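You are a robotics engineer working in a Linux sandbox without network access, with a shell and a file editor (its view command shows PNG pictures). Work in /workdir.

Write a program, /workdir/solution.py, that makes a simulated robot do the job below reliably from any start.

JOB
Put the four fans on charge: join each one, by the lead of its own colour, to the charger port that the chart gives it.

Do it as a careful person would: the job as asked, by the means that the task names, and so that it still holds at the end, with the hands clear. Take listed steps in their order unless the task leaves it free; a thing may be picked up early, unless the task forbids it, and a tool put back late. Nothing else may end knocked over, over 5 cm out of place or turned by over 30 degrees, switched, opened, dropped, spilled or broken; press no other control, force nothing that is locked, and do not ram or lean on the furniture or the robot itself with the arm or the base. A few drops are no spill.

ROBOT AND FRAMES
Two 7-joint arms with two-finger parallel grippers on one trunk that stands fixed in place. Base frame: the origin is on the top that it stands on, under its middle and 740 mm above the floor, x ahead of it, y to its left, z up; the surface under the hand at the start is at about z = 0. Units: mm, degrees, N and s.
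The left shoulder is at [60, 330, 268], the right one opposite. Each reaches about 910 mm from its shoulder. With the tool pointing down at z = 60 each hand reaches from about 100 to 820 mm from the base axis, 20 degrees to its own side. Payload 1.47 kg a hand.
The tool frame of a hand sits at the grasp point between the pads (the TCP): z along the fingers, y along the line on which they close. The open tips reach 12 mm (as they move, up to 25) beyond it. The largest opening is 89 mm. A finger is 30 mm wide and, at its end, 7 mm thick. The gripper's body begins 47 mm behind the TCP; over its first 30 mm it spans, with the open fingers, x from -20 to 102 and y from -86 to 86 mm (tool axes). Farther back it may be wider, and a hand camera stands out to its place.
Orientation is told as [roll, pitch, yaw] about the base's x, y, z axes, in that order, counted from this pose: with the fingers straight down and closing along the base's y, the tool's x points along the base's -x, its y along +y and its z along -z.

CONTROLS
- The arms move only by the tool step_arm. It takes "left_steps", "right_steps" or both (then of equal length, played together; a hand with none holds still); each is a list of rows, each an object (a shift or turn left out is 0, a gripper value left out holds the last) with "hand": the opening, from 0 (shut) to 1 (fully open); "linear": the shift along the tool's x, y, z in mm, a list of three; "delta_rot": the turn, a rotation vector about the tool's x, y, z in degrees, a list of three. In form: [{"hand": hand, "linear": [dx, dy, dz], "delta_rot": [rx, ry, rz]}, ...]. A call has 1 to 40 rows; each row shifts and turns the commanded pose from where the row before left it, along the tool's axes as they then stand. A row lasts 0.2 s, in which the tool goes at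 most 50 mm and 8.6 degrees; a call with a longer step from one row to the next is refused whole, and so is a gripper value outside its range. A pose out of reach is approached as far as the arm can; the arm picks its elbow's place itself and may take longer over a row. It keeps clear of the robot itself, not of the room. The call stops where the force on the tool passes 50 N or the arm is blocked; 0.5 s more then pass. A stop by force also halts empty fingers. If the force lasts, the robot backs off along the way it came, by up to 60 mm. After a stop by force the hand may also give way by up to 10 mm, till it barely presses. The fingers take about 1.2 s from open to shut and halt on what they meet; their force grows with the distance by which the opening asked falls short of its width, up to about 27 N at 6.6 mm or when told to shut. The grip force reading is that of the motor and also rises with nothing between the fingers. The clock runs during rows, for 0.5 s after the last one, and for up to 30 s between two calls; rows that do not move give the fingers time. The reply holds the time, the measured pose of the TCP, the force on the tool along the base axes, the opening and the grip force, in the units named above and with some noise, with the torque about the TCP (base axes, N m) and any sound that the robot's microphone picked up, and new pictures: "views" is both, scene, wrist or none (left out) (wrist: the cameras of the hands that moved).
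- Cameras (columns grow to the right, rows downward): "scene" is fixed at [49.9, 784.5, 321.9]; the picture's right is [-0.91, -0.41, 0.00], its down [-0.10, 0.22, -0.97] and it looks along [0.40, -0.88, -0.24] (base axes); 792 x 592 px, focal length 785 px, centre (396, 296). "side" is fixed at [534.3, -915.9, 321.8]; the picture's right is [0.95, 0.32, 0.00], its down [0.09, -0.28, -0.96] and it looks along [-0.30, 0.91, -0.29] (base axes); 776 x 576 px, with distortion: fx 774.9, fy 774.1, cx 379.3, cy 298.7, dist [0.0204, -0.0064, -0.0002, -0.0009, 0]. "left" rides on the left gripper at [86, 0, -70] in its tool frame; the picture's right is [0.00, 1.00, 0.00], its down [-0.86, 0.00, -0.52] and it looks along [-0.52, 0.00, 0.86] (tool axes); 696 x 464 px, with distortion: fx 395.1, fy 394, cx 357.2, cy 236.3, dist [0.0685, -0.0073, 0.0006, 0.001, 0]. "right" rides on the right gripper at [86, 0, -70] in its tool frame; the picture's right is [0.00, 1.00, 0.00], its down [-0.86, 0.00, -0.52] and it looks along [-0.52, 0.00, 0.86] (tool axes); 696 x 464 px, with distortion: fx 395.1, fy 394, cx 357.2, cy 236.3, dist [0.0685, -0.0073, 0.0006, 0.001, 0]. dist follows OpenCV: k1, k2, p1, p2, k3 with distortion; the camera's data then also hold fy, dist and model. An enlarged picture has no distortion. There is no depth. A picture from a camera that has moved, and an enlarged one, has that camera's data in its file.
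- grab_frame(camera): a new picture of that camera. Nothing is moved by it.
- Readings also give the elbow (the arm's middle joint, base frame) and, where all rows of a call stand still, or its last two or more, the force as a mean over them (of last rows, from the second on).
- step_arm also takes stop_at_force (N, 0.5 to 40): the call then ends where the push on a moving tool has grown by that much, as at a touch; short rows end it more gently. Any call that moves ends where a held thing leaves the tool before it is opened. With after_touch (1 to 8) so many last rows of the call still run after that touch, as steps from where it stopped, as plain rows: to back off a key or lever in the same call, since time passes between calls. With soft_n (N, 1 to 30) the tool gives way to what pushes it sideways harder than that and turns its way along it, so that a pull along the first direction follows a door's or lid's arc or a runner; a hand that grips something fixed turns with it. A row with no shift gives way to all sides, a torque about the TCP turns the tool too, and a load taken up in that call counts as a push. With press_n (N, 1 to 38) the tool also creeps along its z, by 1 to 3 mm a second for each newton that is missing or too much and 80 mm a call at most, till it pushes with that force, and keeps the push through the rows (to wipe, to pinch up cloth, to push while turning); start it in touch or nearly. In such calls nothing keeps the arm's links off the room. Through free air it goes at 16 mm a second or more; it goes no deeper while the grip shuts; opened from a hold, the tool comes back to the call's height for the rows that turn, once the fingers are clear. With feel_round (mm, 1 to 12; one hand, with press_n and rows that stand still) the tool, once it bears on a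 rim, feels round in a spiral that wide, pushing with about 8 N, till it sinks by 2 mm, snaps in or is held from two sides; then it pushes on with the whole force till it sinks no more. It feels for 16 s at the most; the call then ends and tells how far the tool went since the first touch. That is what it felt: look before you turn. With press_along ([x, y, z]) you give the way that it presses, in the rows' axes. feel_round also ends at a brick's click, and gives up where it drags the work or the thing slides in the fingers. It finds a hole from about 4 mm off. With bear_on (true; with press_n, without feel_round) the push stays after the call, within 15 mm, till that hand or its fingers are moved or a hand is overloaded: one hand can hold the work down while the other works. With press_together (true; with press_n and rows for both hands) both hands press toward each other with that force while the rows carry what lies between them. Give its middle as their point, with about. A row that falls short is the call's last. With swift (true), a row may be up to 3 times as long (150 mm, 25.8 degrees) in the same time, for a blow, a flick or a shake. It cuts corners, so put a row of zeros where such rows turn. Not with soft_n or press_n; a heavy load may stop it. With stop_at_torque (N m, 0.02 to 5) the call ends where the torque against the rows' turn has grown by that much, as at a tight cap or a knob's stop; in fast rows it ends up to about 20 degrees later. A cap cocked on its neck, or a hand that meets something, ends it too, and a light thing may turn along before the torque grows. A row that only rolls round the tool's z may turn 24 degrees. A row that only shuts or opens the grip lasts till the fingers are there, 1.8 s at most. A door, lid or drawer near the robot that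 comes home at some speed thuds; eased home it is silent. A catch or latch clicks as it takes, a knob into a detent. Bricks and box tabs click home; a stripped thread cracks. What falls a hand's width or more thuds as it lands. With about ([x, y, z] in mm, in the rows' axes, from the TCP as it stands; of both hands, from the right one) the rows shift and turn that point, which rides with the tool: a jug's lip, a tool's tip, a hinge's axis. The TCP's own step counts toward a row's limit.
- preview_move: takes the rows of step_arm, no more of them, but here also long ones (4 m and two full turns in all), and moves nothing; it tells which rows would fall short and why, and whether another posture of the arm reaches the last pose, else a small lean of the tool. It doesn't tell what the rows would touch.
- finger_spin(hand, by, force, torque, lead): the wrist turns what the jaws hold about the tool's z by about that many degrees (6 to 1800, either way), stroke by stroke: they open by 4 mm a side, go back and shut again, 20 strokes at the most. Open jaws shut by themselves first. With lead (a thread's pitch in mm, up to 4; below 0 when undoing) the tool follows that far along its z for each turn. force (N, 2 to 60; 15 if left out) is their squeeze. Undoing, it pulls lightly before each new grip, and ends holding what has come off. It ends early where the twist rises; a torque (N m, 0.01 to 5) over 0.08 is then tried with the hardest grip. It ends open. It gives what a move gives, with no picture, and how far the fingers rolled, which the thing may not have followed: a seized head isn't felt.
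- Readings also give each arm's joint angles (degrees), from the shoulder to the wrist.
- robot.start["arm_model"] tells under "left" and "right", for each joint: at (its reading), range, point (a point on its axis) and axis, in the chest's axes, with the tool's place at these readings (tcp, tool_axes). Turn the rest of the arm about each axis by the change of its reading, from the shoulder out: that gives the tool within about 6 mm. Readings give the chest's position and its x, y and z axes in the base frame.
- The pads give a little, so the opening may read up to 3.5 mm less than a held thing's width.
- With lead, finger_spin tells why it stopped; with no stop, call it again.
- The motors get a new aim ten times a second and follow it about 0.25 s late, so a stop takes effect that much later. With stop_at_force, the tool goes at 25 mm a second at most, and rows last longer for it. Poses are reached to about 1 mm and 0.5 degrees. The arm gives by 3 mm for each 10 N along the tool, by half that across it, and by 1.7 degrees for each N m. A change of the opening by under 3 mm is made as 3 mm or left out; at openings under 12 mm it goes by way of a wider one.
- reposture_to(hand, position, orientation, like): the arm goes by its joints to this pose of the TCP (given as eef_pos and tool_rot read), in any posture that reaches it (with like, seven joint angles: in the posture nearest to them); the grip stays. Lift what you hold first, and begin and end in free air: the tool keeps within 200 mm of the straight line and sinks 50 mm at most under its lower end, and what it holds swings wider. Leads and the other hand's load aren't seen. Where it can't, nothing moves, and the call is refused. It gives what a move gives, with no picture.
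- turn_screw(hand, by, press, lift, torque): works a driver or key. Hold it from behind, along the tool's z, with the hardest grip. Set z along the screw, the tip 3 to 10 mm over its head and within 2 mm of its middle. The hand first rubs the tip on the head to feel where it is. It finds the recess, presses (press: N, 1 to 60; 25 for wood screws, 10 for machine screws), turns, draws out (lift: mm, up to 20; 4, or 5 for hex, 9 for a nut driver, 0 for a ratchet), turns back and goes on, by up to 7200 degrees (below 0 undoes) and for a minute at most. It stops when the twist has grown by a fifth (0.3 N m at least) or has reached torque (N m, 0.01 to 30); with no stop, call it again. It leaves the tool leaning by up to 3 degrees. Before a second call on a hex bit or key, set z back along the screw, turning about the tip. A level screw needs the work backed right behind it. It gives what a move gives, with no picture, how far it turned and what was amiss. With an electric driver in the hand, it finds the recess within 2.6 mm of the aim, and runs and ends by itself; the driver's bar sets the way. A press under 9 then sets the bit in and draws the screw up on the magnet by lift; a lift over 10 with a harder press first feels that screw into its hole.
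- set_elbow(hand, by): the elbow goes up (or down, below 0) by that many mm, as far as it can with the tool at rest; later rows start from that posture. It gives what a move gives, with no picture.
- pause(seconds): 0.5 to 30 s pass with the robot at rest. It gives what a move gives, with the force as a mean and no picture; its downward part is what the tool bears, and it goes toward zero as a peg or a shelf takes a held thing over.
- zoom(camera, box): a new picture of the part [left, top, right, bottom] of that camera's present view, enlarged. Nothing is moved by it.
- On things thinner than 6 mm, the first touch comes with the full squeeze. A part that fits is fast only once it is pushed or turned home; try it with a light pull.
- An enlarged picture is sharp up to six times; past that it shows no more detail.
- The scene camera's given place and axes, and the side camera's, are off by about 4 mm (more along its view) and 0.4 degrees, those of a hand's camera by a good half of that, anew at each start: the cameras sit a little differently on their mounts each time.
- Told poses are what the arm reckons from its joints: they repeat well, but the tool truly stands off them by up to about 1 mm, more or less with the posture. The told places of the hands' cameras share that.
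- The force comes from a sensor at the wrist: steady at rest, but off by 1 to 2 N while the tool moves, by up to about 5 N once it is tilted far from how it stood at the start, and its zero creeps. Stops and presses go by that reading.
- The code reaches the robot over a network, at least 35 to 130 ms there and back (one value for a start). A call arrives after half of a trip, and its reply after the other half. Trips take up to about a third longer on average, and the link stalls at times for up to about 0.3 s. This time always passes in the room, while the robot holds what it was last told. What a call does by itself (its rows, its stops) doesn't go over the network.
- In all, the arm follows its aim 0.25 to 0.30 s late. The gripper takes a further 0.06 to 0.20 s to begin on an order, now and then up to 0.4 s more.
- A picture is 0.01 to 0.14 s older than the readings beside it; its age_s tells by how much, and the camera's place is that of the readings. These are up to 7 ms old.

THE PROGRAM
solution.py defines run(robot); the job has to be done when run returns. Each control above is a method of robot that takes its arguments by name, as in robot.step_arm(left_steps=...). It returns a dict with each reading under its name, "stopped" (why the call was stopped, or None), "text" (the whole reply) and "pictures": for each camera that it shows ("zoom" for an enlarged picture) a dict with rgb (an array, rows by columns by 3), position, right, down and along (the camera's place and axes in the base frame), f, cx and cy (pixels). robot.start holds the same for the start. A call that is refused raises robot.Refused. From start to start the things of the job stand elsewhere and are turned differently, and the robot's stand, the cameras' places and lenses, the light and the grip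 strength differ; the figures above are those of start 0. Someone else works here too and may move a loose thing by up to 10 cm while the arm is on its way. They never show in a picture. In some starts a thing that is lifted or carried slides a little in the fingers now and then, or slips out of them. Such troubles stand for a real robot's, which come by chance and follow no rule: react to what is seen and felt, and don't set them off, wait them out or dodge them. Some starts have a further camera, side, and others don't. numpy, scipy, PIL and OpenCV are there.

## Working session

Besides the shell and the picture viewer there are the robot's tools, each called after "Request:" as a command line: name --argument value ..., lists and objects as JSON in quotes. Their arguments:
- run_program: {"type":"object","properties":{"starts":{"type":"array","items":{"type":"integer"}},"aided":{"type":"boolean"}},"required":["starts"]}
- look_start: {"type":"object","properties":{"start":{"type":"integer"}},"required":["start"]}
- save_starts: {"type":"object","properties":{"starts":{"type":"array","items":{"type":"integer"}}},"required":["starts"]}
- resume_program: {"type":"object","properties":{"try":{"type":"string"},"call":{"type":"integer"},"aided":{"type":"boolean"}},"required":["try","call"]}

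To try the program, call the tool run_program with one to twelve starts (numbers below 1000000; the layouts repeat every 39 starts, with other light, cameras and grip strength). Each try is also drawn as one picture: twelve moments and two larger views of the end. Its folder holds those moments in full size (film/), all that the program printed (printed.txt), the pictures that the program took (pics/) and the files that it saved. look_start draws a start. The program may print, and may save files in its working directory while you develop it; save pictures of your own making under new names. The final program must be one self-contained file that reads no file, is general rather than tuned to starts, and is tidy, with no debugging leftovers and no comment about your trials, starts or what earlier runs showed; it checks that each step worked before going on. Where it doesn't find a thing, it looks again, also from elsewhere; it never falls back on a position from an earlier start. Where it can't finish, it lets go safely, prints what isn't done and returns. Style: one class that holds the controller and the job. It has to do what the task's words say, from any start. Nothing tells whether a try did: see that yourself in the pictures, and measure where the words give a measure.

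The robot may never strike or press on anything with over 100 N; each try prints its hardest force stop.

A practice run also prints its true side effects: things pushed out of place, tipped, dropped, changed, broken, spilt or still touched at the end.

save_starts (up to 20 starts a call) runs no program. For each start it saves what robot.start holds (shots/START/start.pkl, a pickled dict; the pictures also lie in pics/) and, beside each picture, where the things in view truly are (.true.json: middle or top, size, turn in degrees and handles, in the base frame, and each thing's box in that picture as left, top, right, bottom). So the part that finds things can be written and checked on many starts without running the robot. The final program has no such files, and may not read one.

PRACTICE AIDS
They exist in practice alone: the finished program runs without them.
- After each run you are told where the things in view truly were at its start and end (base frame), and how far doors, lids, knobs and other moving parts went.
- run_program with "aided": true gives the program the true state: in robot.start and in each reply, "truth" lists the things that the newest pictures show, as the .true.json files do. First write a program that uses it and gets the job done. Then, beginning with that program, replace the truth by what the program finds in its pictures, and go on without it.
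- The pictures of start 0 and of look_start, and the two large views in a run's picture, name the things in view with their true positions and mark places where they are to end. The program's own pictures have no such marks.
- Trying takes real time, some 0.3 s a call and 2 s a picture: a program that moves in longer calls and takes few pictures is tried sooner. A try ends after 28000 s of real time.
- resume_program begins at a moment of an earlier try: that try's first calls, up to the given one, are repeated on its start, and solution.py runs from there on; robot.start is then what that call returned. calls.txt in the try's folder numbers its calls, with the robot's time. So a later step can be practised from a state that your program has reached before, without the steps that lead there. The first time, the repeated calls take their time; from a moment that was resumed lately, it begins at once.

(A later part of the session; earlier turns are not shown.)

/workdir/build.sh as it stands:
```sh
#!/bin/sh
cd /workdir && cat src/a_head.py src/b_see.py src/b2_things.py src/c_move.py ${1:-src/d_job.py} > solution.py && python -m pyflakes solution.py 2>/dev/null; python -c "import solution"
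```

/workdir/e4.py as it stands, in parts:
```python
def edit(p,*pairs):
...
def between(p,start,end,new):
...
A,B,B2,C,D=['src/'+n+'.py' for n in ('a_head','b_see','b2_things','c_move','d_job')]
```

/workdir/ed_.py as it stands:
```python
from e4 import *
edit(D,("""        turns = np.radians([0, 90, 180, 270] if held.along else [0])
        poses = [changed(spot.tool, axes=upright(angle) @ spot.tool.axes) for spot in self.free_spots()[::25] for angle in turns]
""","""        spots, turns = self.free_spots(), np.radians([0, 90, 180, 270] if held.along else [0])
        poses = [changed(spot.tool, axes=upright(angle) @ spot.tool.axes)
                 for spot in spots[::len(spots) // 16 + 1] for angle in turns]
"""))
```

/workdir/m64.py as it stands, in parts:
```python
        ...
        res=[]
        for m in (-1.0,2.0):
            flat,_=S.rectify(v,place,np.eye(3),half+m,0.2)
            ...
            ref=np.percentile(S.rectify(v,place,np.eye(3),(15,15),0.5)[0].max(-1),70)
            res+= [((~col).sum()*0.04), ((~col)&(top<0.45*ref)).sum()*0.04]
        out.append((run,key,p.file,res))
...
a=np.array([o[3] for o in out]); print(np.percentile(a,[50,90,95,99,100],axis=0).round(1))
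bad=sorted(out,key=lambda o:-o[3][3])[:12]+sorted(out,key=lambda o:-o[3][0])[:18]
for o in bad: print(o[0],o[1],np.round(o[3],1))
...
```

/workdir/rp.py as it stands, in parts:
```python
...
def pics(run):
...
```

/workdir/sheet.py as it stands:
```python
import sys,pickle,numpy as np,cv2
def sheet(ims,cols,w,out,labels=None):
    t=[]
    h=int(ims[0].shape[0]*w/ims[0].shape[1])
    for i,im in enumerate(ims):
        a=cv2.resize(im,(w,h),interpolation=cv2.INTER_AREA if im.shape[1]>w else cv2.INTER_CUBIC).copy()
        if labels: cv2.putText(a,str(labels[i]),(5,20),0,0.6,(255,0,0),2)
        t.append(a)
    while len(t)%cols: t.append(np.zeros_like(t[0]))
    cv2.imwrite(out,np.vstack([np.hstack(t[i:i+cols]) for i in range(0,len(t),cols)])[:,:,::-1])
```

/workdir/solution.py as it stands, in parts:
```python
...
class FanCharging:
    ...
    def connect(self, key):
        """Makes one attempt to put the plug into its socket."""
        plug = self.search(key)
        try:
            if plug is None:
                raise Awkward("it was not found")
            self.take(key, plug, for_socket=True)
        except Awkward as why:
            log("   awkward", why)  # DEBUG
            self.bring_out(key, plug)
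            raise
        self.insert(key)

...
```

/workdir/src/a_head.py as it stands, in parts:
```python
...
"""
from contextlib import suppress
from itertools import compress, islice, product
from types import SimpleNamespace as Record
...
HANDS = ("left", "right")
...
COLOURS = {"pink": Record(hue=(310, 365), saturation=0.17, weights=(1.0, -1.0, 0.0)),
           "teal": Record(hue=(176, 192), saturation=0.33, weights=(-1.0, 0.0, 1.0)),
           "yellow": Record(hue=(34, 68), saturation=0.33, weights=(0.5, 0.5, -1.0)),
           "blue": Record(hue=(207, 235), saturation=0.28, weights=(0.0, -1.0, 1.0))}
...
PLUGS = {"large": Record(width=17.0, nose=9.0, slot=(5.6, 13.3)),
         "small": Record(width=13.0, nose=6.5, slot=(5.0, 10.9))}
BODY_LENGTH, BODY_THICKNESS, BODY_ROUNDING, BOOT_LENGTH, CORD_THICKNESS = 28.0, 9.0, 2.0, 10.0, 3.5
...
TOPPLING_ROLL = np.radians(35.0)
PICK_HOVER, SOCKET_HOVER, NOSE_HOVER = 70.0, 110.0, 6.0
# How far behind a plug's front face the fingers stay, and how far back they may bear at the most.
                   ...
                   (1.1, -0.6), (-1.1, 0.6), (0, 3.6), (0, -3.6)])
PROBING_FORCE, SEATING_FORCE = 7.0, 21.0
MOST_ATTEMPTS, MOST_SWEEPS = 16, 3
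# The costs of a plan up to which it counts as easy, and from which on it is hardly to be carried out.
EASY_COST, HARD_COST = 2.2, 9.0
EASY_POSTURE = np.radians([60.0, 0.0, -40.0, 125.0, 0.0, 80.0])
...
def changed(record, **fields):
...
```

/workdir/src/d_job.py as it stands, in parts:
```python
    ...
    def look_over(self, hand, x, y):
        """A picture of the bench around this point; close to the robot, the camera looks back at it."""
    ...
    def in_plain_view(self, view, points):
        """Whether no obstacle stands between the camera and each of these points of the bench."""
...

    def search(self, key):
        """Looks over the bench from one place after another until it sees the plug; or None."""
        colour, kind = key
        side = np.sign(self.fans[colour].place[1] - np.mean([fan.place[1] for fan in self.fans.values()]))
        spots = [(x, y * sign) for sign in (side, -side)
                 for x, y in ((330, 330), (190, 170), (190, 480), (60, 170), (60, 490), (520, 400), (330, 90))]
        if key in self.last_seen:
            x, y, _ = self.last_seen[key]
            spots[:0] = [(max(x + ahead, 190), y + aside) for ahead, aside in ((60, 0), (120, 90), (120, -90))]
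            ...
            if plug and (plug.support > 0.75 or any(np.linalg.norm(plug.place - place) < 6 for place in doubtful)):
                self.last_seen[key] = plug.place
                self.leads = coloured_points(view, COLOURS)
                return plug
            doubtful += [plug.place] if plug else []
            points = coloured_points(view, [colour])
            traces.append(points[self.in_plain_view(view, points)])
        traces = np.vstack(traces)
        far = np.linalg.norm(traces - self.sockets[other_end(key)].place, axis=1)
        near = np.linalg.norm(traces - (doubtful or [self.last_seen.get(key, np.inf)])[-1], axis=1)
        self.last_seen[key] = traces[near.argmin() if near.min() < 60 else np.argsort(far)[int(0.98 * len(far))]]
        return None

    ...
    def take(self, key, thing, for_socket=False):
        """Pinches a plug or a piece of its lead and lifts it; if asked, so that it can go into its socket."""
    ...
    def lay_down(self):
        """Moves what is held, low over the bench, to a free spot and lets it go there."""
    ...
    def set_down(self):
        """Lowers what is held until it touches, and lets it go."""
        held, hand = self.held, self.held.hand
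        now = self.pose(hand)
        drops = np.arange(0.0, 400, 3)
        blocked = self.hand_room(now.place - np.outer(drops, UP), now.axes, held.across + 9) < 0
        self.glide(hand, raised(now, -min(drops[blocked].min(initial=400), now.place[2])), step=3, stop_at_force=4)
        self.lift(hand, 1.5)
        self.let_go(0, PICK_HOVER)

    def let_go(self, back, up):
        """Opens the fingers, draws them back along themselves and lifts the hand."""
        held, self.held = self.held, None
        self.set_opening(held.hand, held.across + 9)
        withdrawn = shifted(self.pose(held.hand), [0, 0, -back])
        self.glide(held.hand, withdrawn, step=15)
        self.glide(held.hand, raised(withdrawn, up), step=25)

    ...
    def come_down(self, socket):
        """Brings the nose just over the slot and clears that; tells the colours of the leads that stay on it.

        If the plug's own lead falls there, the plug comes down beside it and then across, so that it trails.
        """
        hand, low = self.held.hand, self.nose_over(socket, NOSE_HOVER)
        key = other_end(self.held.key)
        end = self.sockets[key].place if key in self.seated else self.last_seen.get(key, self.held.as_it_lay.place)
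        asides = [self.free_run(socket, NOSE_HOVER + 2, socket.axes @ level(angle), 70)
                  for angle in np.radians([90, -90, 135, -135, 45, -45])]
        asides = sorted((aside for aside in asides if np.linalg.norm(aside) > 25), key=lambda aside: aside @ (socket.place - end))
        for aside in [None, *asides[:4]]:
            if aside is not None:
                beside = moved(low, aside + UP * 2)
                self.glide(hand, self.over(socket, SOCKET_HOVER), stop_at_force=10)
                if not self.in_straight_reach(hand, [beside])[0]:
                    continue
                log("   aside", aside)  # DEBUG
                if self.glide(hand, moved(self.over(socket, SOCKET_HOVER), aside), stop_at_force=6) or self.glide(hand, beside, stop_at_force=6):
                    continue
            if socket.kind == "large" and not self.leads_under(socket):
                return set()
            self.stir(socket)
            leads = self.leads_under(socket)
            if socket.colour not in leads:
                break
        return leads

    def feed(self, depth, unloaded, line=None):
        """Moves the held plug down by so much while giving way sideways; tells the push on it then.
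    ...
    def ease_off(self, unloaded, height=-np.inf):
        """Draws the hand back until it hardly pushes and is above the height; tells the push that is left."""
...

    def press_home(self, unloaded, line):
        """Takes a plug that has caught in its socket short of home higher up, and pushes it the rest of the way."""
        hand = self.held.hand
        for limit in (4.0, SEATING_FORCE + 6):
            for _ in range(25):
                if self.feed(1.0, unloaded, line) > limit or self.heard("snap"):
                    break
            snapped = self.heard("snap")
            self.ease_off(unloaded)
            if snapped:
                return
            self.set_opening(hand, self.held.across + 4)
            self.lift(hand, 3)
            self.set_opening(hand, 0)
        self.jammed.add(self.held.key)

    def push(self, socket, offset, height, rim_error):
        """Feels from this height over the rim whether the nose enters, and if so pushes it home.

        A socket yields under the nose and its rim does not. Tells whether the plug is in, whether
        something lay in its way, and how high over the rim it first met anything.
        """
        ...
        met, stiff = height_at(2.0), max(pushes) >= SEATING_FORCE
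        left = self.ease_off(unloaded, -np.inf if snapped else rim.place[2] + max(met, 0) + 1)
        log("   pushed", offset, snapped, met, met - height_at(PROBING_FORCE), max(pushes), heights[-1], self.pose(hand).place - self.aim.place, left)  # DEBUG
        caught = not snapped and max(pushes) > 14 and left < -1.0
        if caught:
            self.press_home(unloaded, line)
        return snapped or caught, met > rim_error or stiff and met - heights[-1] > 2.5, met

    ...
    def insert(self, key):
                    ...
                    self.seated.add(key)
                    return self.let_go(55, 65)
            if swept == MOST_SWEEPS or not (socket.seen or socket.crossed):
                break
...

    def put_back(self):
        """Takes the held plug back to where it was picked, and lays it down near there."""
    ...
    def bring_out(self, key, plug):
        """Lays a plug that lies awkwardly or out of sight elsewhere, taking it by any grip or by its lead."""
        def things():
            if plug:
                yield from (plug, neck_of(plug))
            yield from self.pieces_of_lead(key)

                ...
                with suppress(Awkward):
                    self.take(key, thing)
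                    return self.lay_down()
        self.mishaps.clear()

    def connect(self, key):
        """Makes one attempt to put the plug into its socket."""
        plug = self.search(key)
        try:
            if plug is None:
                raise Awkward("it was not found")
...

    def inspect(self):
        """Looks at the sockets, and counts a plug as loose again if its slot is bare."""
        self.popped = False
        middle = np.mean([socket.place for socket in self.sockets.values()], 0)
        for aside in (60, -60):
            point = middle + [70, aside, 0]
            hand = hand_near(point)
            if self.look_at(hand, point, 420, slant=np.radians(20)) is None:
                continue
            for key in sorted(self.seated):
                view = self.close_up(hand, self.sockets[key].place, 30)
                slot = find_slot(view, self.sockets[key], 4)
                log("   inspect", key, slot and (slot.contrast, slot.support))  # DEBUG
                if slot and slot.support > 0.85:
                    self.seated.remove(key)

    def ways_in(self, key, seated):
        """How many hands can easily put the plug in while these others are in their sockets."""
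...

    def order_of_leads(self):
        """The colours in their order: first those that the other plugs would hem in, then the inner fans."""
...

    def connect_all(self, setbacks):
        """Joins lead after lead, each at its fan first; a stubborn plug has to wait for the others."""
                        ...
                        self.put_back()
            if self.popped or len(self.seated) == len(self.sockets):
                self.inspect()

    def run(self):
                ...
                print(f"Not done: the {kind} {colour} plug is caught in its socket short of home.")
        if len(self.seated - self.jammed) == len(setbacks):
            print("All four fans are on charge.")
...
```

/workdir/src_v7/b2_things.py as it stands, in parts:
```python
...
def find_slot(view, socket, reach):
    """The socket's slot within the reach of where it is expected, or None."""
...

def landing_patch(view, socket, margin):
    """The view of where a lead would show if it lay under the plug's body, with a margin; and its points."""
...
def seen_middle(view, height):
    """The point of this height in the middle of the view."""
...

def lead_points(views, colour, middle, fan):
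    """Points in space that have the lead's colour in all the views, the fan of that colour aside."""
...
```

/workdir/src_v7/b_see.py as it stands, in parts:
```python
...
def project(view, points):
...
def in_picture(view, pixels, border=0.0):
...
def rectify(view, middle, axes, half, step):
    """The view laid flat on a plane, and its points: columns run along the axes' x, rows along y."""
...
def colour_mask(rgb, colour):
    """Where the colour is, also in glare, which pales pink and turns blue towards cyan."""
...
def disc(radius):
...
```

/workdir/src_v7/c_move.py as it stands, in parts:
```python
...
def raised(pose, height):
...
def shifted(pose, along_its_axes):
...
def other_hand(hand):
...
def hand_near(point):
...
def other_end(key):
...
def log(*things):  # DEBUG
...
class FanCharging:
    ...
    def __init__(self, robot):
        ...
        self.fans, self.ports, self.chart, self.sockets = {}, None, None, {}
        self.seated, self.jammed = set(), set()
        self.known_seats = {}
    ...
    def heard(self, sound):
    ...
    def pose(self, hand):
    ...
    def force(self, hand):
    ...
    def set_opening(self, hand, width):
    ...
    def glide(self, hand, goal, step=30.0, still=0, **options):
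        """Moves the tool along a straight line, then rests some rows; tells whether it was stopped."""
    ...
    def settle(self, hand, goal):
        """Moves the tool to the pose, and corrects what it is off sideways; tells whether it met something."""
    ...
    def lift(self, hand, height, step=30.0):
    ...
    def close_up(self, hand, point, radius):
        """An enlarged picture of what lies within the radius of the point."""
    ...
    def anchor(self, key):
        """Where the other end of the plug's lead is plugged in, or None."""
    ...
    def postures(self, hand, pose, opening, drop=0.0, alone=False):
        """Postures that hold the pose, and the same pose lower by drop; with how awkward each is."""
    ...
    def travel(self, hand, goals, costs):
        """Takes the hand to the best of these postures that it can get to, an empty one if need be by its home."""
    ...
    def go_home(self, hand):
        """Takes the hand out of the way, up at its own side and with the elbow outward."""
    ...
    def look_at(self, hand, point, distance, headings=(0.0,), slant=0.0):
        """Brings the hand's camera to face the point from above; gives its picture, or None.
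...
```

View /workdir/v/o.png

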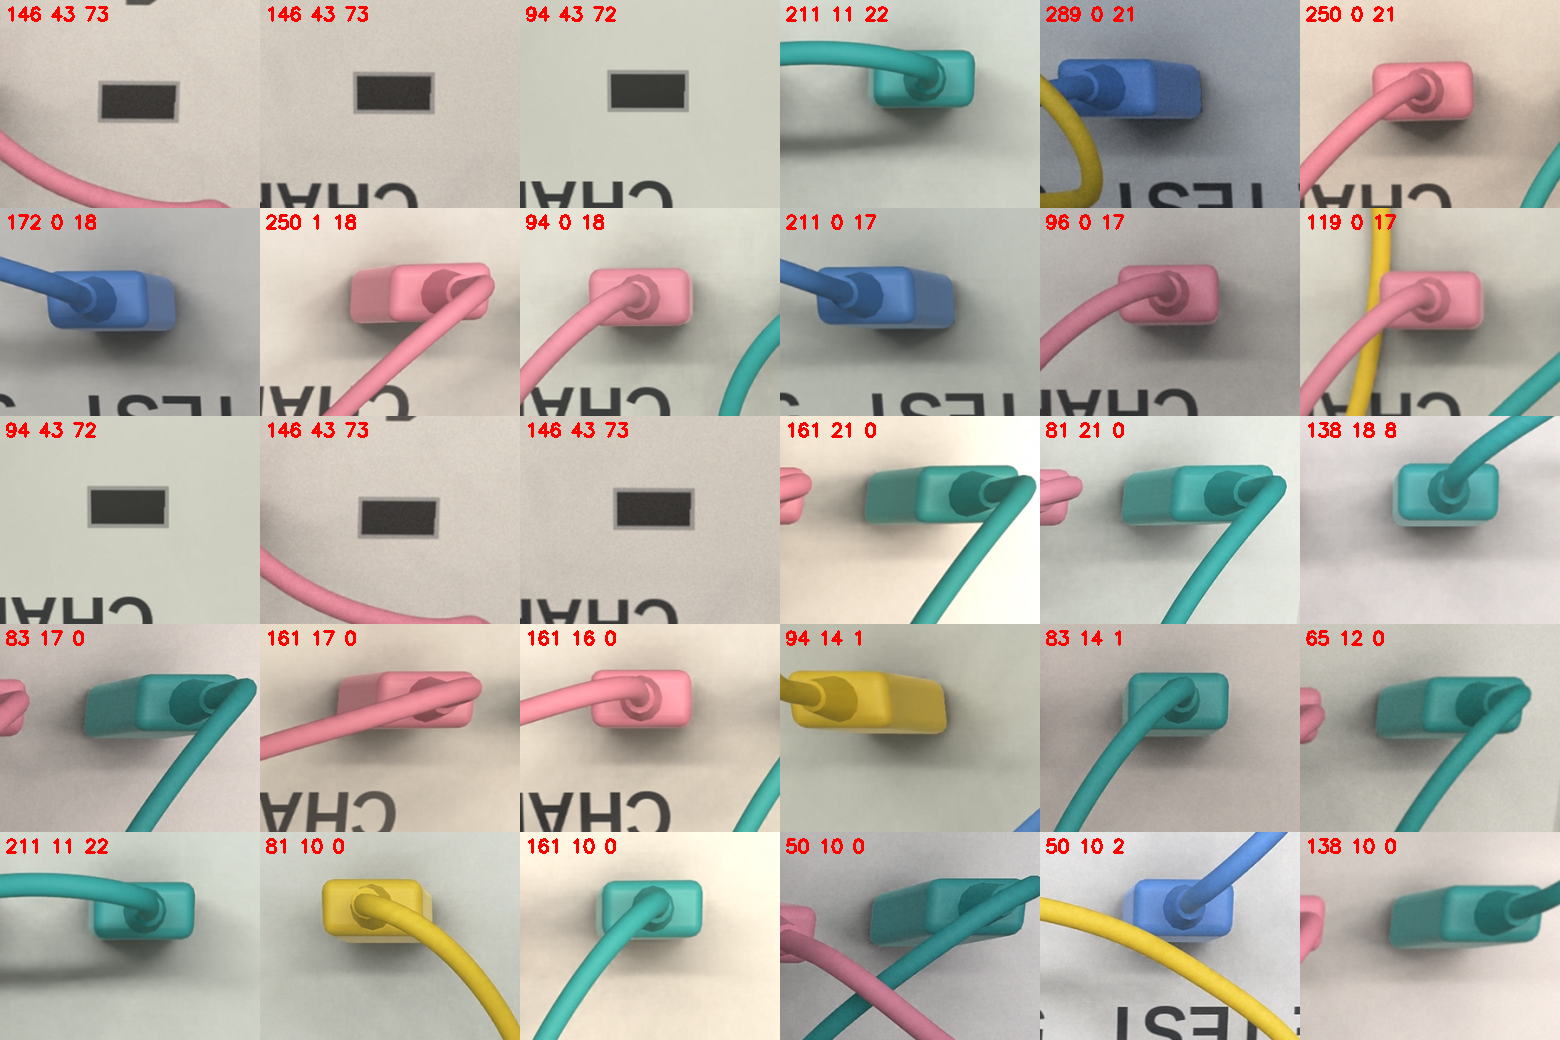

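```bash
cd /workdir; python - <<'E'
s=open('m64.py').read()
s=s.replace("for m in (-1.0,2.0):","for m in (-0.5,1.0):").replace("res+= [((~col).sum()*0.04), ((~col)&(top<0.45*ref)).sum()*0.04]","grey=flat.min(-1)>0.7*top; res+= [(grey&(top<0.33*ref)).sum()*0.04, (grey&(top<0.42*ref)).sum()*0.04]")
s=s.replace("bad=sorted(out,key=lambda o:-o[3][3])[:12]+sorted(out,key=lambda o:-o[3][0])[:18]","bad=sorted([o for o in out if o[1][1]=='large'],key=lambda o:-o[3][2])[:9]+sorted([o for o in out if o[1][1]=='small'],key=lambda o:-o[3][2])[:9]")
open('m64.py','w').write(s)
E
python m64.py
```

```text
731
[[ 0.   0.   0.   0. ]
 [ 0.   0.   0.   0.8]
 [ 0.   0.   0.   3.6]
 [ 0.   3.   0.6  9.3]
 [49.7 49.7 64.4 68. ]]
032_start146 ('teal', 'large') [49.7 49.7 64.4 67.4]
032_start146 ('pink', 'large') [40.2 43.2 63.6 68. ]
028_start94 ('pink', 'large') [37.2 37.7 59.3 60.6]
032_start250 ('pink', 'large') [0.  0.  6.3 9.4]
032_start211 ('blue', 'large') [0. 0. 1. 7.]
027_start56 ('blue', 'large') [0.  0.  1.  4.1]
027_start56 ('blue', 'large') [0.  0.  0.7 3.2]
028_start99 ('pink', 'large') [0.  0.  0.2 4.8]
032_start289 ('blue', 'large') [ 0.   0.   0.1 12.4]
032_start211 ('teal', 'small') [3.1 4.  4.7 5.9]
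027_start39 ('blue', 'small') [0. 0. 0. 0.]
027_start39 ('pink', 'small') [0. 0. 0. 0.]
027_start39 ('teal', 'small') [0. 0. 0. 0.]
027_start39 ('yellow', 'small') [0. 0. 0. 0.]
027_start39 ('blue', 'small') [0. 0. 0. 0.]
027_start39 ('pink', 'small') [0. 0. 0. 0.]
027_start39 ('teal', 'small') [0. 0. 0. 0.]
027_start39 ('yellow', 'small') [0. 0. 0. 0.]
```

```bash
cd /workdir; rm -rf src_v8; cp -r src src_v8; cat e4.py ed.sh; cat > /tmp/ed.py <<'E'
from e4 import *
edit(A,("from contextlib import suppress\nfrom itertools import compress, islice, product","from collections import Counter\nfrom contextlib import suppress\nfrom itertools import compress, islice, permutations, product"),
("PROBING_FORCE, SEATING_FORCE = 7.0, 21.0\n","PROBING_FORCE, SEATING_FORCE = 7.0, 21.0\n# A plug that rises by more than this as the push is eased has something under it, and is not home.\nMOST_REBOUND = 1.3\n"))
edit(B2,("def landing_patch(view, socket, margin):",'''def slot_shows(view, socket):
    """Whether the socket is bare, or a part of its dark inside can be seen from above."""
    step = 0.2
    flat, _ = rectify(view, socket.place, socket.axes, np.array(PLUGS[socket.kind].slot) / 2 - 0.5, step)
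    light = np.percentile(rectify(view, socket.place, socket.axes, (15, 15), 0.5)[0].max(-1), 70)
    inside = (flat.min(-1) > 0.7 * flat.max(-1)) & (flat.max(-1) < light / 3)
    slot = find_slot(view, socket, 4)
    return inside.sum() * step ** 2 > 1.5 or bool(slot and slot.support > 0.85)


def landing_patch(view, socket, margin):'''),
("def lead_points(views, colour, middle, fan):",'''def meeting_places(view):
    """Places on the bench where things of two colours meet."""
    flat, points = rectify(view, seen_middle(view, CORD_THICKNESS), np.eye(3), (280, 340), 1.0)
    meeting = sum(cv2.dilate(cv2.medianBlur(np.uint8(colour_mask(flat, colour)), 3), disc(4)) for colour in COLOURS) > 1
    columns, rows = cv2.connectedComponentsWithStats(np.uint8(meeting))[3][1:].astype(int).T
    return points[rows, columns]


def crossings(view, place):
    """The colours of the upper and the lower lead of each crossing near the place: the lower has a gap."""
    step = 0.25
    flat, _ = rectify(view, place, np.eye(3), (28, 28), step)
    masks = {colour: cv2.medianBlur(np.uint8(colour_mask(flat, colour)), 5) for colour in COLOURS}
    gaps = {colour: cv2.morphologyEx(mask, cv2.MORPH_BLACKHAT, disc(6 / step))
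            for colour, mask in masks.items() if mask.sum() * step ** 2 > 80}
    return [(upper, lower) for upper, lower in permutations(gaps, 2) if (gaps[lower] & masks[upper]).sum() * step ** 2 > 3]


def lead_points(views, colour, middle, fan):'''))
edit(C,("self.seated, self.jammed = set(), set()","self.seated, self.jammed = set(), {}"))
edit(D,
("""        far = np.linalg.norm(traces - self.sockets[other_end(key)].place, axis=1)
""","""        far = np.linalg.norm(traces - self.place_of(other_end(key)), axis=1)
"""),
("""    def search(self, key):""",'''    def place_of(self, key):
        """Where a plug is in its socket, or where it was last seen; failing that, its socket's place."""
        return self.sockets[key].place if key in self.seated else self.last_seen.get(key, self.sockets[key].place)

    def search(self, key):'''),
("""                    self.take(key, thing)
                    return self.lay_down()
        self.mishaps.clear()
""","""                    self.take(key, thing)
                    if plug is None and self.anchor(key) is None:
                        self.glide(self.held.hand, raised(self.pose(self.held.hand), 250), step=5, stop_at_force=4)
                    self.lay_down()
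                    if plug is None:
                        del self.last_seen[key]
                    return
        self.mishaps.clear()
"""),
('''        """Lays a plug that lies awkwardly or out of sight elsewhere, taking it by any grip or by its lead."""
''','''        """Lays a plug that lies awkwardly or out of sight elsewhere, taking it by any grip or by its lead.

        A loose lead whose plug is out of sight may hang over another, so it is lifted clear first.
        """
'''),
("""        left = self.ease_off(unloaded, -np.inf if snapped else rim.place[2] + max(met, 0) + 1)
""","""        left = self.ease_off(unloaded, -np.inf if snapped else rim.place[2] + max(met, 0) + 1)
        rebound = self.pose(hand).place[2] - rim.place[2] - heights[-1]
"""),
("""        if caught:
            self.press_home(unloaded, line)
""","""        if caught or snapped and rebound > MOST_REBOUND:
            self.jammed[self.held.key] = changed(self.held, tool=self.pose(hand), snapped=snapped)
            self.press_home(unloaded, line)
"""))
between(D,"    def press_home(self, unloaded, line):","    def push(self, socket, offset, height, rim_error):",'''    def press_home(self, unloaded, line):
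        """Takes a plug that is in its socket short of home higher up, and pushes it the rest of the way."""
        hand, jam = self.held.hand, self.jammed[self.held.key]
        for regrip, limit in ((False, 4.0), (True, SEATING_FORCE + 6 * (not jam.snapped))):
            if regrip:
                self.set_opening(hand, self.held.across + 4)
                self.lift(hand, 3)
                self.set_opening(hand, 0)
            for _ in range(25):
                if self.feed(1.0, unloaded, line) > limit or self.heard("snap"):
                    break
            home, lowest = self.heard("snap") or regrip and jam.snapped, self.pose(hand).place[2]
            jam.snapped |= home
            self.ease_off(unloaded)
            log("   pressed", regrip, home, self.pose(hand).place[2] - lowest, self.pose(hand).place - jam.tool.place)  # DEBUG
            if home and self.pose(hand).place[2] - lowest < MOST_REBOUND:
                del self.jammed[self.held.key]
                return

''')
edit(D,("""    def put_back(self):""",'''    def press_again(self, key):
        """Comes back to a plug that stayed short of home, the way that the hand left it, and pushes it once more."""
        jam = self.jammed[key]
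        hand, opening, withdrawn = jam.hand, jam.across + 9, shifted(jam.tool, [0, 0, -WITHDRAWAL])
        self.go_home(other_hand(hand))
        self.set_opening(hand, opening)
        if not self.travel(hand, *self.postures(hand, raised(withdrawn, PICK_HOVER), opening, PICK_HOVER)):
            return
        hover = self.pose(hand)
        if self.glide(hand, withdrawn, stop_at_force=6) or self.settle(hand, jam.tool):
            self.trace_back(hand, withdrawn, hover)
            return
        self.aim = jam.tool  # DEBUG
        unloaded = self.force(hand)
        self.set_opening(hand, 0)
        self.held = jam
        self.press_home(unloaded, self.pose(hand).place)
        self.let_go(WITHDRAWAL)

    def put_back(self):'''))
edit(D,("""        hover = self.pose(hand)
        if self.glide(hand, withdrawn, stop_at_force=6) or self.settle(hand, jam.tool):
            self.trace_back(hand, withdrawn, hover)
            return
        self.aim = jam.tool  # DEBUG
        unloaded = self.force(hand)
        self.set_opening(hand, 0)
        self.held = jam
        self.press_home(unloaded, self.pose(hand).place)
        self.let_go(WITHDRAWAL)
""","""        self.aim = jam.tool  # DEBUG
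        self.held = jam
        if not (self.glide(hand, withdrawn, stop_at_force=6) or self.settle(hand, jam.tool)):
            unloaded = self.force(hand)
            self.set_opening(hand, 0)
            self.press_home(unloaded, self.pose(hand).place)
        self.let_go(WITHDRAWAL)
"""),
("return self.let_go(55, 65)","return self.let_go(WITHDRAWAL)"),
("self.let_go(0, PICK_HOVER)","self.let_go()"),
("def let_go(self, back, up):","def let_go(self, back=0.0):"),
("raised(withdrawn, up)","raised(withdrawn, PICK_HOVER)"))
edit(A,("PICK_HOVER, SOCKET_HOVER, NOSE_HOVER = 70.0, 110.0, 6.0","PICK_HOVER, SOCKET_HOVER, NOSE_HOVER, WITHDRAWAL = 70.0, 110.0, 6.0, 55.0"))
between(D,"    def inspect(self):","    def ways_in(self, key, seated):",'''    def inspect(self):
        """Looks at the sockets, and counts a plug as loose again if its slot shows; after a pop it looks until one does."""
        middle = np.mean([socket.place for socket in self.sockets.values()], 0)
        for count, (aside, slant) in enumerate(((60, 20), (-60, 20), (170, 5), (-170, 5), (0, 32))):
            point = middle + [70, aside, 0]
            hand = hand_near(point)
            if (count < 2 or self.popped) and self.look_at(hand, point, 420, slant=np.radians(slant)):
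                for key in sorted(self.seated):
                    view = self.close_up(hand, self.sockets[key].place, 30)
                    log("   inspect", key, slot_shows(view, self.sockets[key]))  # DEBUG
                    if in_picture(view, project(view, self.sockets[key].place), 100) and slot_shows(view, self.sockets[key]):
                        self.seated.remove(key)
                        self.jammed.pop(key, None)
                        self.popped = False
        self.popped = False

''')
between(D,"    def order_of_leads(self):","    def connect_all(self, setbacks):",'''    def covered_leads(self, middle):
        """The colours of the leads that mostly lie under others, on both sides of the fans' middle."""
        burden = Counter()
        for side in (1, -1):
            x, y = max(middle[0] - 100, 200), middle[1] + side * 330
            hand = hand_near((x, y))
            view = self.look_over(hand, x, y)
            places = [place for place in meeting_places(view) if self.in_plain_view(view, place)] if view else []
            for place in places[:8]:
                found = crossings(self.close_up(hand, place, 30), place)
                log("   crossing", place, found)  # DEBUG
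                for upper, lower in found:
                    burden.update({upper: -1, lower: 1})
        return set(+burden)

    def order_of_leads(self):
        """The colours in their order.

        First come those that the other plugs would shut out, then those that no lead lies on; among
        them first those that would be hemmed in, and then the inner fans.
        """
        middle = np.mean([fan.place for fan in self.fans.values()], 0)
        covered, ways = self.covered_leads(middle), dict.fromkeys(COLOURS, len(HANDS))
        for key in self.sockets:
            count = self.ways_in(key, set(self.sockets) - {key})
            if count < ways[key[0]] and count < self.ways_in(key, set()):
                ways[key[0]] = count
        log("ways", ways, covered)  # DEBUG
        return sorted(COLOURS, key=lambda colour: (ways[colour] > 0, colour in covered, ways[colour],
                                                   np.linalg.norm(self.fans[colour].place - middle)))

''')
edit(D,("""            if self.popped or len(self.seated) == len(self.sockets):
                self.inspect()
""","""            all_in = len(self.seated) == len(self.sockets)
            for key in list(self.jammed) if all_in else []:
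                with suppress(Setback):
                    self.press_again(key)
            if all_in or self.popped:
                self.inspect()
"""),
("if len(self.seated - self.jammed) == len(setbacks):","if len(self.seated) == len(setbacks) and not self.jammed:"),
("""        key = other_end(self.held.key)
        end = self.sockets[key].place if key in self.seated else self.last_seen.get(key, self.held.as_it_lay.place)
""","""        end = self.place_of(other_end(self.held.key), self.held.as_it_lay.place)
"""),
('''    def place_of(self, key):
        """Where a plug is in its socket, or where it was last seen; failing that, its socket's place."""
        return self.sockets[key].place if key in self.seated else self.last_seen.get(key, self.sockets[key].place)
''','''    def place_of(self, key, guess):
        """Where a plug is in its socket, or where it was last seen; failing that, the guess."""
        return self.sockets[key].place if key in self.seated else self.last_seen.get(key, guess)
'''),
("self.place_of(other_end(key)), axis=1)","self.place_of(other_end(key), self.sockets[other_end(key)].place), axis=1)"))
E
./ed.sh; cat fake.py | head -60; cat t_base.py | head -30
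```

```text
def edit(p,*pairs):
    s=open(p).read()
    for a,b in pairs:
        assert s.count(a)==1,(s.count(a),a)
        s=s.replace(a,b)
    open(p,'w').write(s)
def between(p,start,end,new):
    s=open(p).read(); assert s.count(start)==1,(s.count(start),start); i=s.index(start); j=s.index(end,i+1)
    open(p,'w').write(s[:i]+new+s[j:])
A,B,B2,C,D=['src/'+n+'.py' for n in ('a_head','b_see','b2_things','c_move','d_job')]
#!/bin/sh
cp /tmp/ed.py ed_.py && python ed_.py && ./build.sh
import pickle,json,glob,numpy as np
from scipy.spatial.transform import Rotation
import solution as S
def truth(i):
    T={}
    for f in glob.glob(f'shots/{i}/pics/*.true.json'):
        for t in json.load(open(f))['things']: T[t['name']]=t
    return T
class Fake:
    class Refused(Exception): pass
    def __init__(s,i):
        s.start=pickle.load(open(f'shots/{i}/start.pkl','rb')); s.start['truth']=list(truth(i).values()); s.st=dict(s.start)
    def reposture_to(s,hand,position,orientation,like):
        s.st=dict(s.st); s.st[hand+'_eef_pos']=position; s.st[hand+'_tool_rot']=orientation; s.st[hand+'_joint angles']=like; return s.st
    def pause(s,**k): return s.st
    def grab_frame(s,camera): return s.start
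    def zoom(s,camera,box): return {'pictures':{'zoom':s.start['pictures'][camera]}}
import numpy as np, solution as S, fake
from solution import *
r=fake.Fake(94)
j=S.FanCharging(r)
ax=upright(0)
j.fans={c:Record(place=np.array([280.5,y,42.2]),axes=ax,colour=c,kind='small') for c,y in zip(['pink','teal','yellow','blue'],(108,2,-104,-210))}
j.ports=[Record(place=np.array([120.4,39.4-36*i,30]),axes=ax,kind='large') for i in range(6)]
j.chart=Record(foot=np.array([407,-28.6,0]),heading=-0.014,ports={'blue': 4, 'yellow': 6, 'teal': 1, 'pink': 2})
for colour, fan in j.fans.items():
    j.sockets[colour,'small']=fan; j.sockets[colour,'large']=changed(j.ports[j.chart.ports[colour]-1],colour=colour)
j.furniture=furniture_solids(j.fans.values(),j.ports,j.chart)
j.go_home('left'); j.go_home('right')
home=j.joints('right'); print(np.degrees(home).round())
```

```bash
cd /workdir; cat > /tmp/ed.py <<'E'
from e4 import *
edit(D,("if in_picture(view, project(view, self.sockets[key].place), 100) and slot_shows(view, self.sockets[key]):","if slot_shows(view, self.sockets[key]):"),
("""                        self.jammed.pop(key, None)
""",""),
('''        """Makes one attempt to put the plug into its socket."""
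''','''        """Makes one attempt to put the plug into its socket."""
        self.jammed.pop(key, None)
'''),
("""        if caught or snapped and rebound > MOST_REBOUND:
""","""        if self.held.key == ("teal", "small"): rebound = 9  # DEBUG FORCE
        if snapped and self.held.key in (("yellow", "small"), ("blue", "large")): self.jammed[self.held.key] = changed(self.held, tool=self.pose(hand), snapped=True)  # DEBUG FORCE
        if caught or snapped and rebound > MOST_REBOUND:
"""))
E
./ed.sh; python -c "
import solution as S, rp, numpy as np, time
for run in ('032_start146','032_start140','028_start84','028_start96','032_start161','032_start156','029_start119'):
    seen=set()
    for p in rp.pics(run):
        if not p.key: continue
        side=p.key[0] in('pink','teal')
        if side in seen: continue
        seen.add(side); v=rp.view(p); t=time.time()
        P=S.meeting_places(v); print(run,side,[(q[:2].round().tolist(),S.crossings(v,q)) for q in P if q[0]<560 and q[0]>100][:8],round(time.time()-t,2))
"
```

```text
032_start146 False [([372.0, -450.0], [('blue', 'teal')]), ([413.0, -459.0], [('teal', 'blue'), ('blue', 'teal')]), ([423.0, -431.0], [('teal', 'blue'), ('blue', 'teal')]), ([337.0, -427.0], [('blue', 'teal')]), ([324.0, -418.0], [('blue', 'teal')]), ([315.0, -411.0], [('blue', 'teal')]), ([293.0, -409.0], [('blue', 'teal')]), ([276.0, -401.0], [('blue', 'teal')])] 1.13
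032_start146 True [([500.0, 43.0], []), ([249.0, 181.0], [('pink', 'teal')]), ([203.0, 202.0], []), ([217.0, 216.0], []), ([343.0, 243.0], [('pink', 'teal')]), ([286.0, 262.0], [])] 0.36
032_start140 True [([496.0, 30.0], []), ([536.0, 347.0], []), ([505.0, 356.0], [])] 0.27
032_start140 False [([490.0, -162.0], [('blue', 'teal')]), ([410.0, -156.0], [('blue', 'teal')]), ([280.0, -141.0], []), ([492.0, -131.0], [('blue', 'teal')]), ([362.0, -135.0], [('blue', 'teal'), ('blue', 'yellow')]), ([335.0, -131.0], [('blue', 'teal')]), ([289.0, -124.0], [('blue', 'teal')]), ([275.0, -95.0], [('blue', 'teal')])] 0.83
028_start84 True [([502.0, 37.0], [])] 0.23
028_start84 False [([172.0, -389.0], []), ([257.0, -364.0], [('blue', 'teal')]), ([270.0, -361.0], [('blue', 'teal')]), ([183.0, -356.0], [('blue', 'teal')]), ([297.0, -347.0], [('blue', 'teal')]), ([257.0, -324.0], [('blue', 'teal')]), ([376.0, -317.0], [('blue', 'teal')]), ([279.0, -312.0], [('blue', 'teal')])] 0.59
028_start96 True [([502.0, 35.0], []), ([458.0, 345.0], [])] 0.25
028_start96 False [([312.0, -387.0], [('teal', 'blue'), ('blue', 'teal')]), ([290.0, -383.0], [('teal', 'blue'), ('blue', 'teal')]), ([300.0, -376.0], [('blue', 'teal')]), ([337.0, -359.0], [('blue', 'teal')]), ([266.0, -339.0], [('blue', 'teal')]), ([377.0, -330.0], [('blue', 'teal')]), ([283.0, -332.0], [('teal', 'blue'), ('blue', 'teal')]), ([298.0, -332.0], [('teal', 'blue'), ('blue', 'teal')])] 1.05
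032_start161 True [([447.0, 264.0], [('pink', 'teal')]), ([387.0, 273.0], []), ([405.0, 278.0], [])] 0.27
032_start161 False [([198.0, -493.0], []), ([387.0, -449.0], []), ([329.0, -414.0], [('blue', 'teal')]), ([410.0, -399.0], []), ([386.0, -392.0], []), ([340.0, -28.0], [('pink', 'teal')])] 0.27
032_start156 True [([502.0, 43.0], []), ([339.0, 236.0], []), ([168.0, 599.0], [])] 0.28
032_start156 False [([374.0, -452.0], [('blue', 'teal')]), ([350.0, -448.0], [('blue', 'teal')]), ([405.0, -441.0], [('blue', 'teal')]), ([418.0, -436.0], [('blue', 'teal')]), ([448.0, -420.0], [('blue', 'teal')]), ([337.0, -422.0], [('teal', 'blue'), ('blue', 'teal')]), ([483.0, -412.0], [('blue', 'teal')]), ([361.0, -408.0], [('blue', 'teal')])] 1.12
029_start119 True [([501.0, 34.0], []), ([377.0, 74.0], []), ([479.0, 77.0], []), ([378.0, 94.0], []), ([171.0, 228.0], [('teal', 'blue')]), ([146.0, 268.0], [('teal', 'blue')])] 0.47
029_start119 False [([345.0, -290.0], []), ([391.0, -286.0], [('blue', 'teal')]), ([375.0, -281.0], [('blue', 'teal')])] 0.24
```

```bash
cd /workdir; cat > /tmp/ed.py <<'E'
from e4 import *
between(B2,"def meeting_places(view):","def lead_points(views, colour, middle, fan):",'''def bench_masks(view, middle, half, step):
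    """Where each colour is on the bench, and its points. The fringe of blue on green would pass for teal."""
    flat, points = rectify(view, middle, np.eye(3), half, step)
    masks = {colour: np.uint8(colour_mask(flat, colour)) for colour in COLOURS}
    masks["teal"] &= 1 - cv2.dilate(masks["blue"], disc(4))
    return {colour: cv2.medianBlur(mask, 3) for colour, mask in masks.items()}, points


def meeting_places(view):
    """Places on the bench where things of two colours meet."""
    masks, points = bench_masks(view, seen_middle(view, CORD_THICKNESS), (280, 340), 1.0)
    meeting = sum(cv2.dilate(mask, disc(5)) for mask in masks.values()) > 1
    columns, rows = cv2.connectedComponentsWithStats(np.uint8(meeting))[3][1:].astype(int).T
    return points[rows, columns]


def crossings(view, place):
    """The colours of the upper and the lower lead of each crossing near the place: the lower has a gap."""
    step = 0.25
    masks, _ = bench_masks(view, place, (28, 28), step)
    gaps = {colour: cv2.morphologyEx(mask, cv2.MORPH_BLACKHAT, disc(6 / step))
            for colour, mask in masks.items() if mask.sum() * step ** 2 > 80}
    return [(upper, lower) for upper, lower in permutations(gaps, 2) if (gaps[lower] & masks[upper]).sum() * step ** 2 > 3]


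''')
E
./ed.sh; python -c "
import solution as S, rp, numpy as np, time
for run in ('032_start146','032_start140','028_start84','028_start96','032_start161','032_start156','029_start119'):
    seen=set()
    for p in rp.pics(run):
        if not p.key: continue
        side=p.key[0] in('pink','teal')
        if side in seen: continue
        seen.add(side); v=rp.view(p); t=time.time()
        P=S.meeting_places(v); print(run,side,len(P),[(q[:2].round().tolist(),S.crossings(v,q)) for q in P if q[0]<560 and q[0]>100][:8],round(time.time()-t,2))
"
```

```text
032_start146 False 0 [] 0.22
032_start146 True 7 [([500.0, 43.0], []), ([249.0, 181.0], [('pink', 'teal')]), ([203.0, 202.0], []), ([218.0, 217.0], []), ([343.0, 243.0], [('pink', 'teal')]), ([286.0, 262.0], []), ([165.0, 602.0], [])] 0.42
032_start140 True 3 [([496.0, 30.0], []), ([536.0, 347.0], []), ([504.0, 356.0], [])] 0.3
032_start140 False 3 [([276.0, -142.0], []), ([335.0, -131.0], [('blue', 'teal')]), ([279.0, -94.0], [('blue', 'teal')])] 0.46
028_start84 True 1 [([501.0, 37.0], [])] 0.27
028_start84 False 5 [([304.0, -344.0], [('blue', 'teal')]), ([257.0, -324.0], [('blue', 'teal')]), ([376.0, -317.0], [('yellow', 'teal'), ('blue', 'teal')]), ([311.0, -289.0], [('blue', 'teal')]), ([503.0, -42.0], [])] 0.38
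028_start96 True 2 [([501.0, 35.0], []), ([458.0, 345.0], [])] 0.27
028_start96 False 3 [([394.0, -254.0], [('blue', 'teal')]), ([474.0, -254.0], [('yellow', 'teal'), ('blue', 'teal')]), ([491.0, -48.0], [])] 0.29
032_start161 True 2 [([447.0, 265.0], [('pink', 'teal')]), ([396.0, 275.0], [])] 0.27
032_start161 False 6 [([387.0, -449.0], []), ([329.0, -414.0], [('blue', 'teal')]), ([410.0, -399.0], []), ([386.0, -392.0], []), ([449.0, -89.0], []), ([339.0, -29.0], [('pink', 'teal')])] 0.54
032_start156 True 3 [([502.0, 43.0], []), ([339.0, 236.0], []), ([168.0, 599.0], [])] 0.39
032_start156 False 1 [([428.0, -206.0], [('yellow', 'blue')])] 0.23
029_start119 True 6 [([501.0, 35.0], []), ([479.0, 77.0], []), ([379.0, 75.0], []), ([380.0, 94.0], []), ([182.0, 236.0], [('blue', 'teal')]), ([146.0, 272.0], [('blue', 'teal')])] 0.38
029_start119 False 0 [] 0.17
```

```bash
cd /workdir; cat > /tmp/ed.py <<'E'
from e4 import *
edit(B2,("""    masks, _ = bench_masks(view, place, (28, 28), step)
""","""    masks = {colour: cv2.morphologyEx(mask, cv2.MORPH_OPEN, disc(0.75 / step))
             for colour, mask in bench_masks(view, place, (28, 28), step)[0].items()}
"""))
E
./ed.sh; python -c "import solution"
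```

```text
(no output)
```

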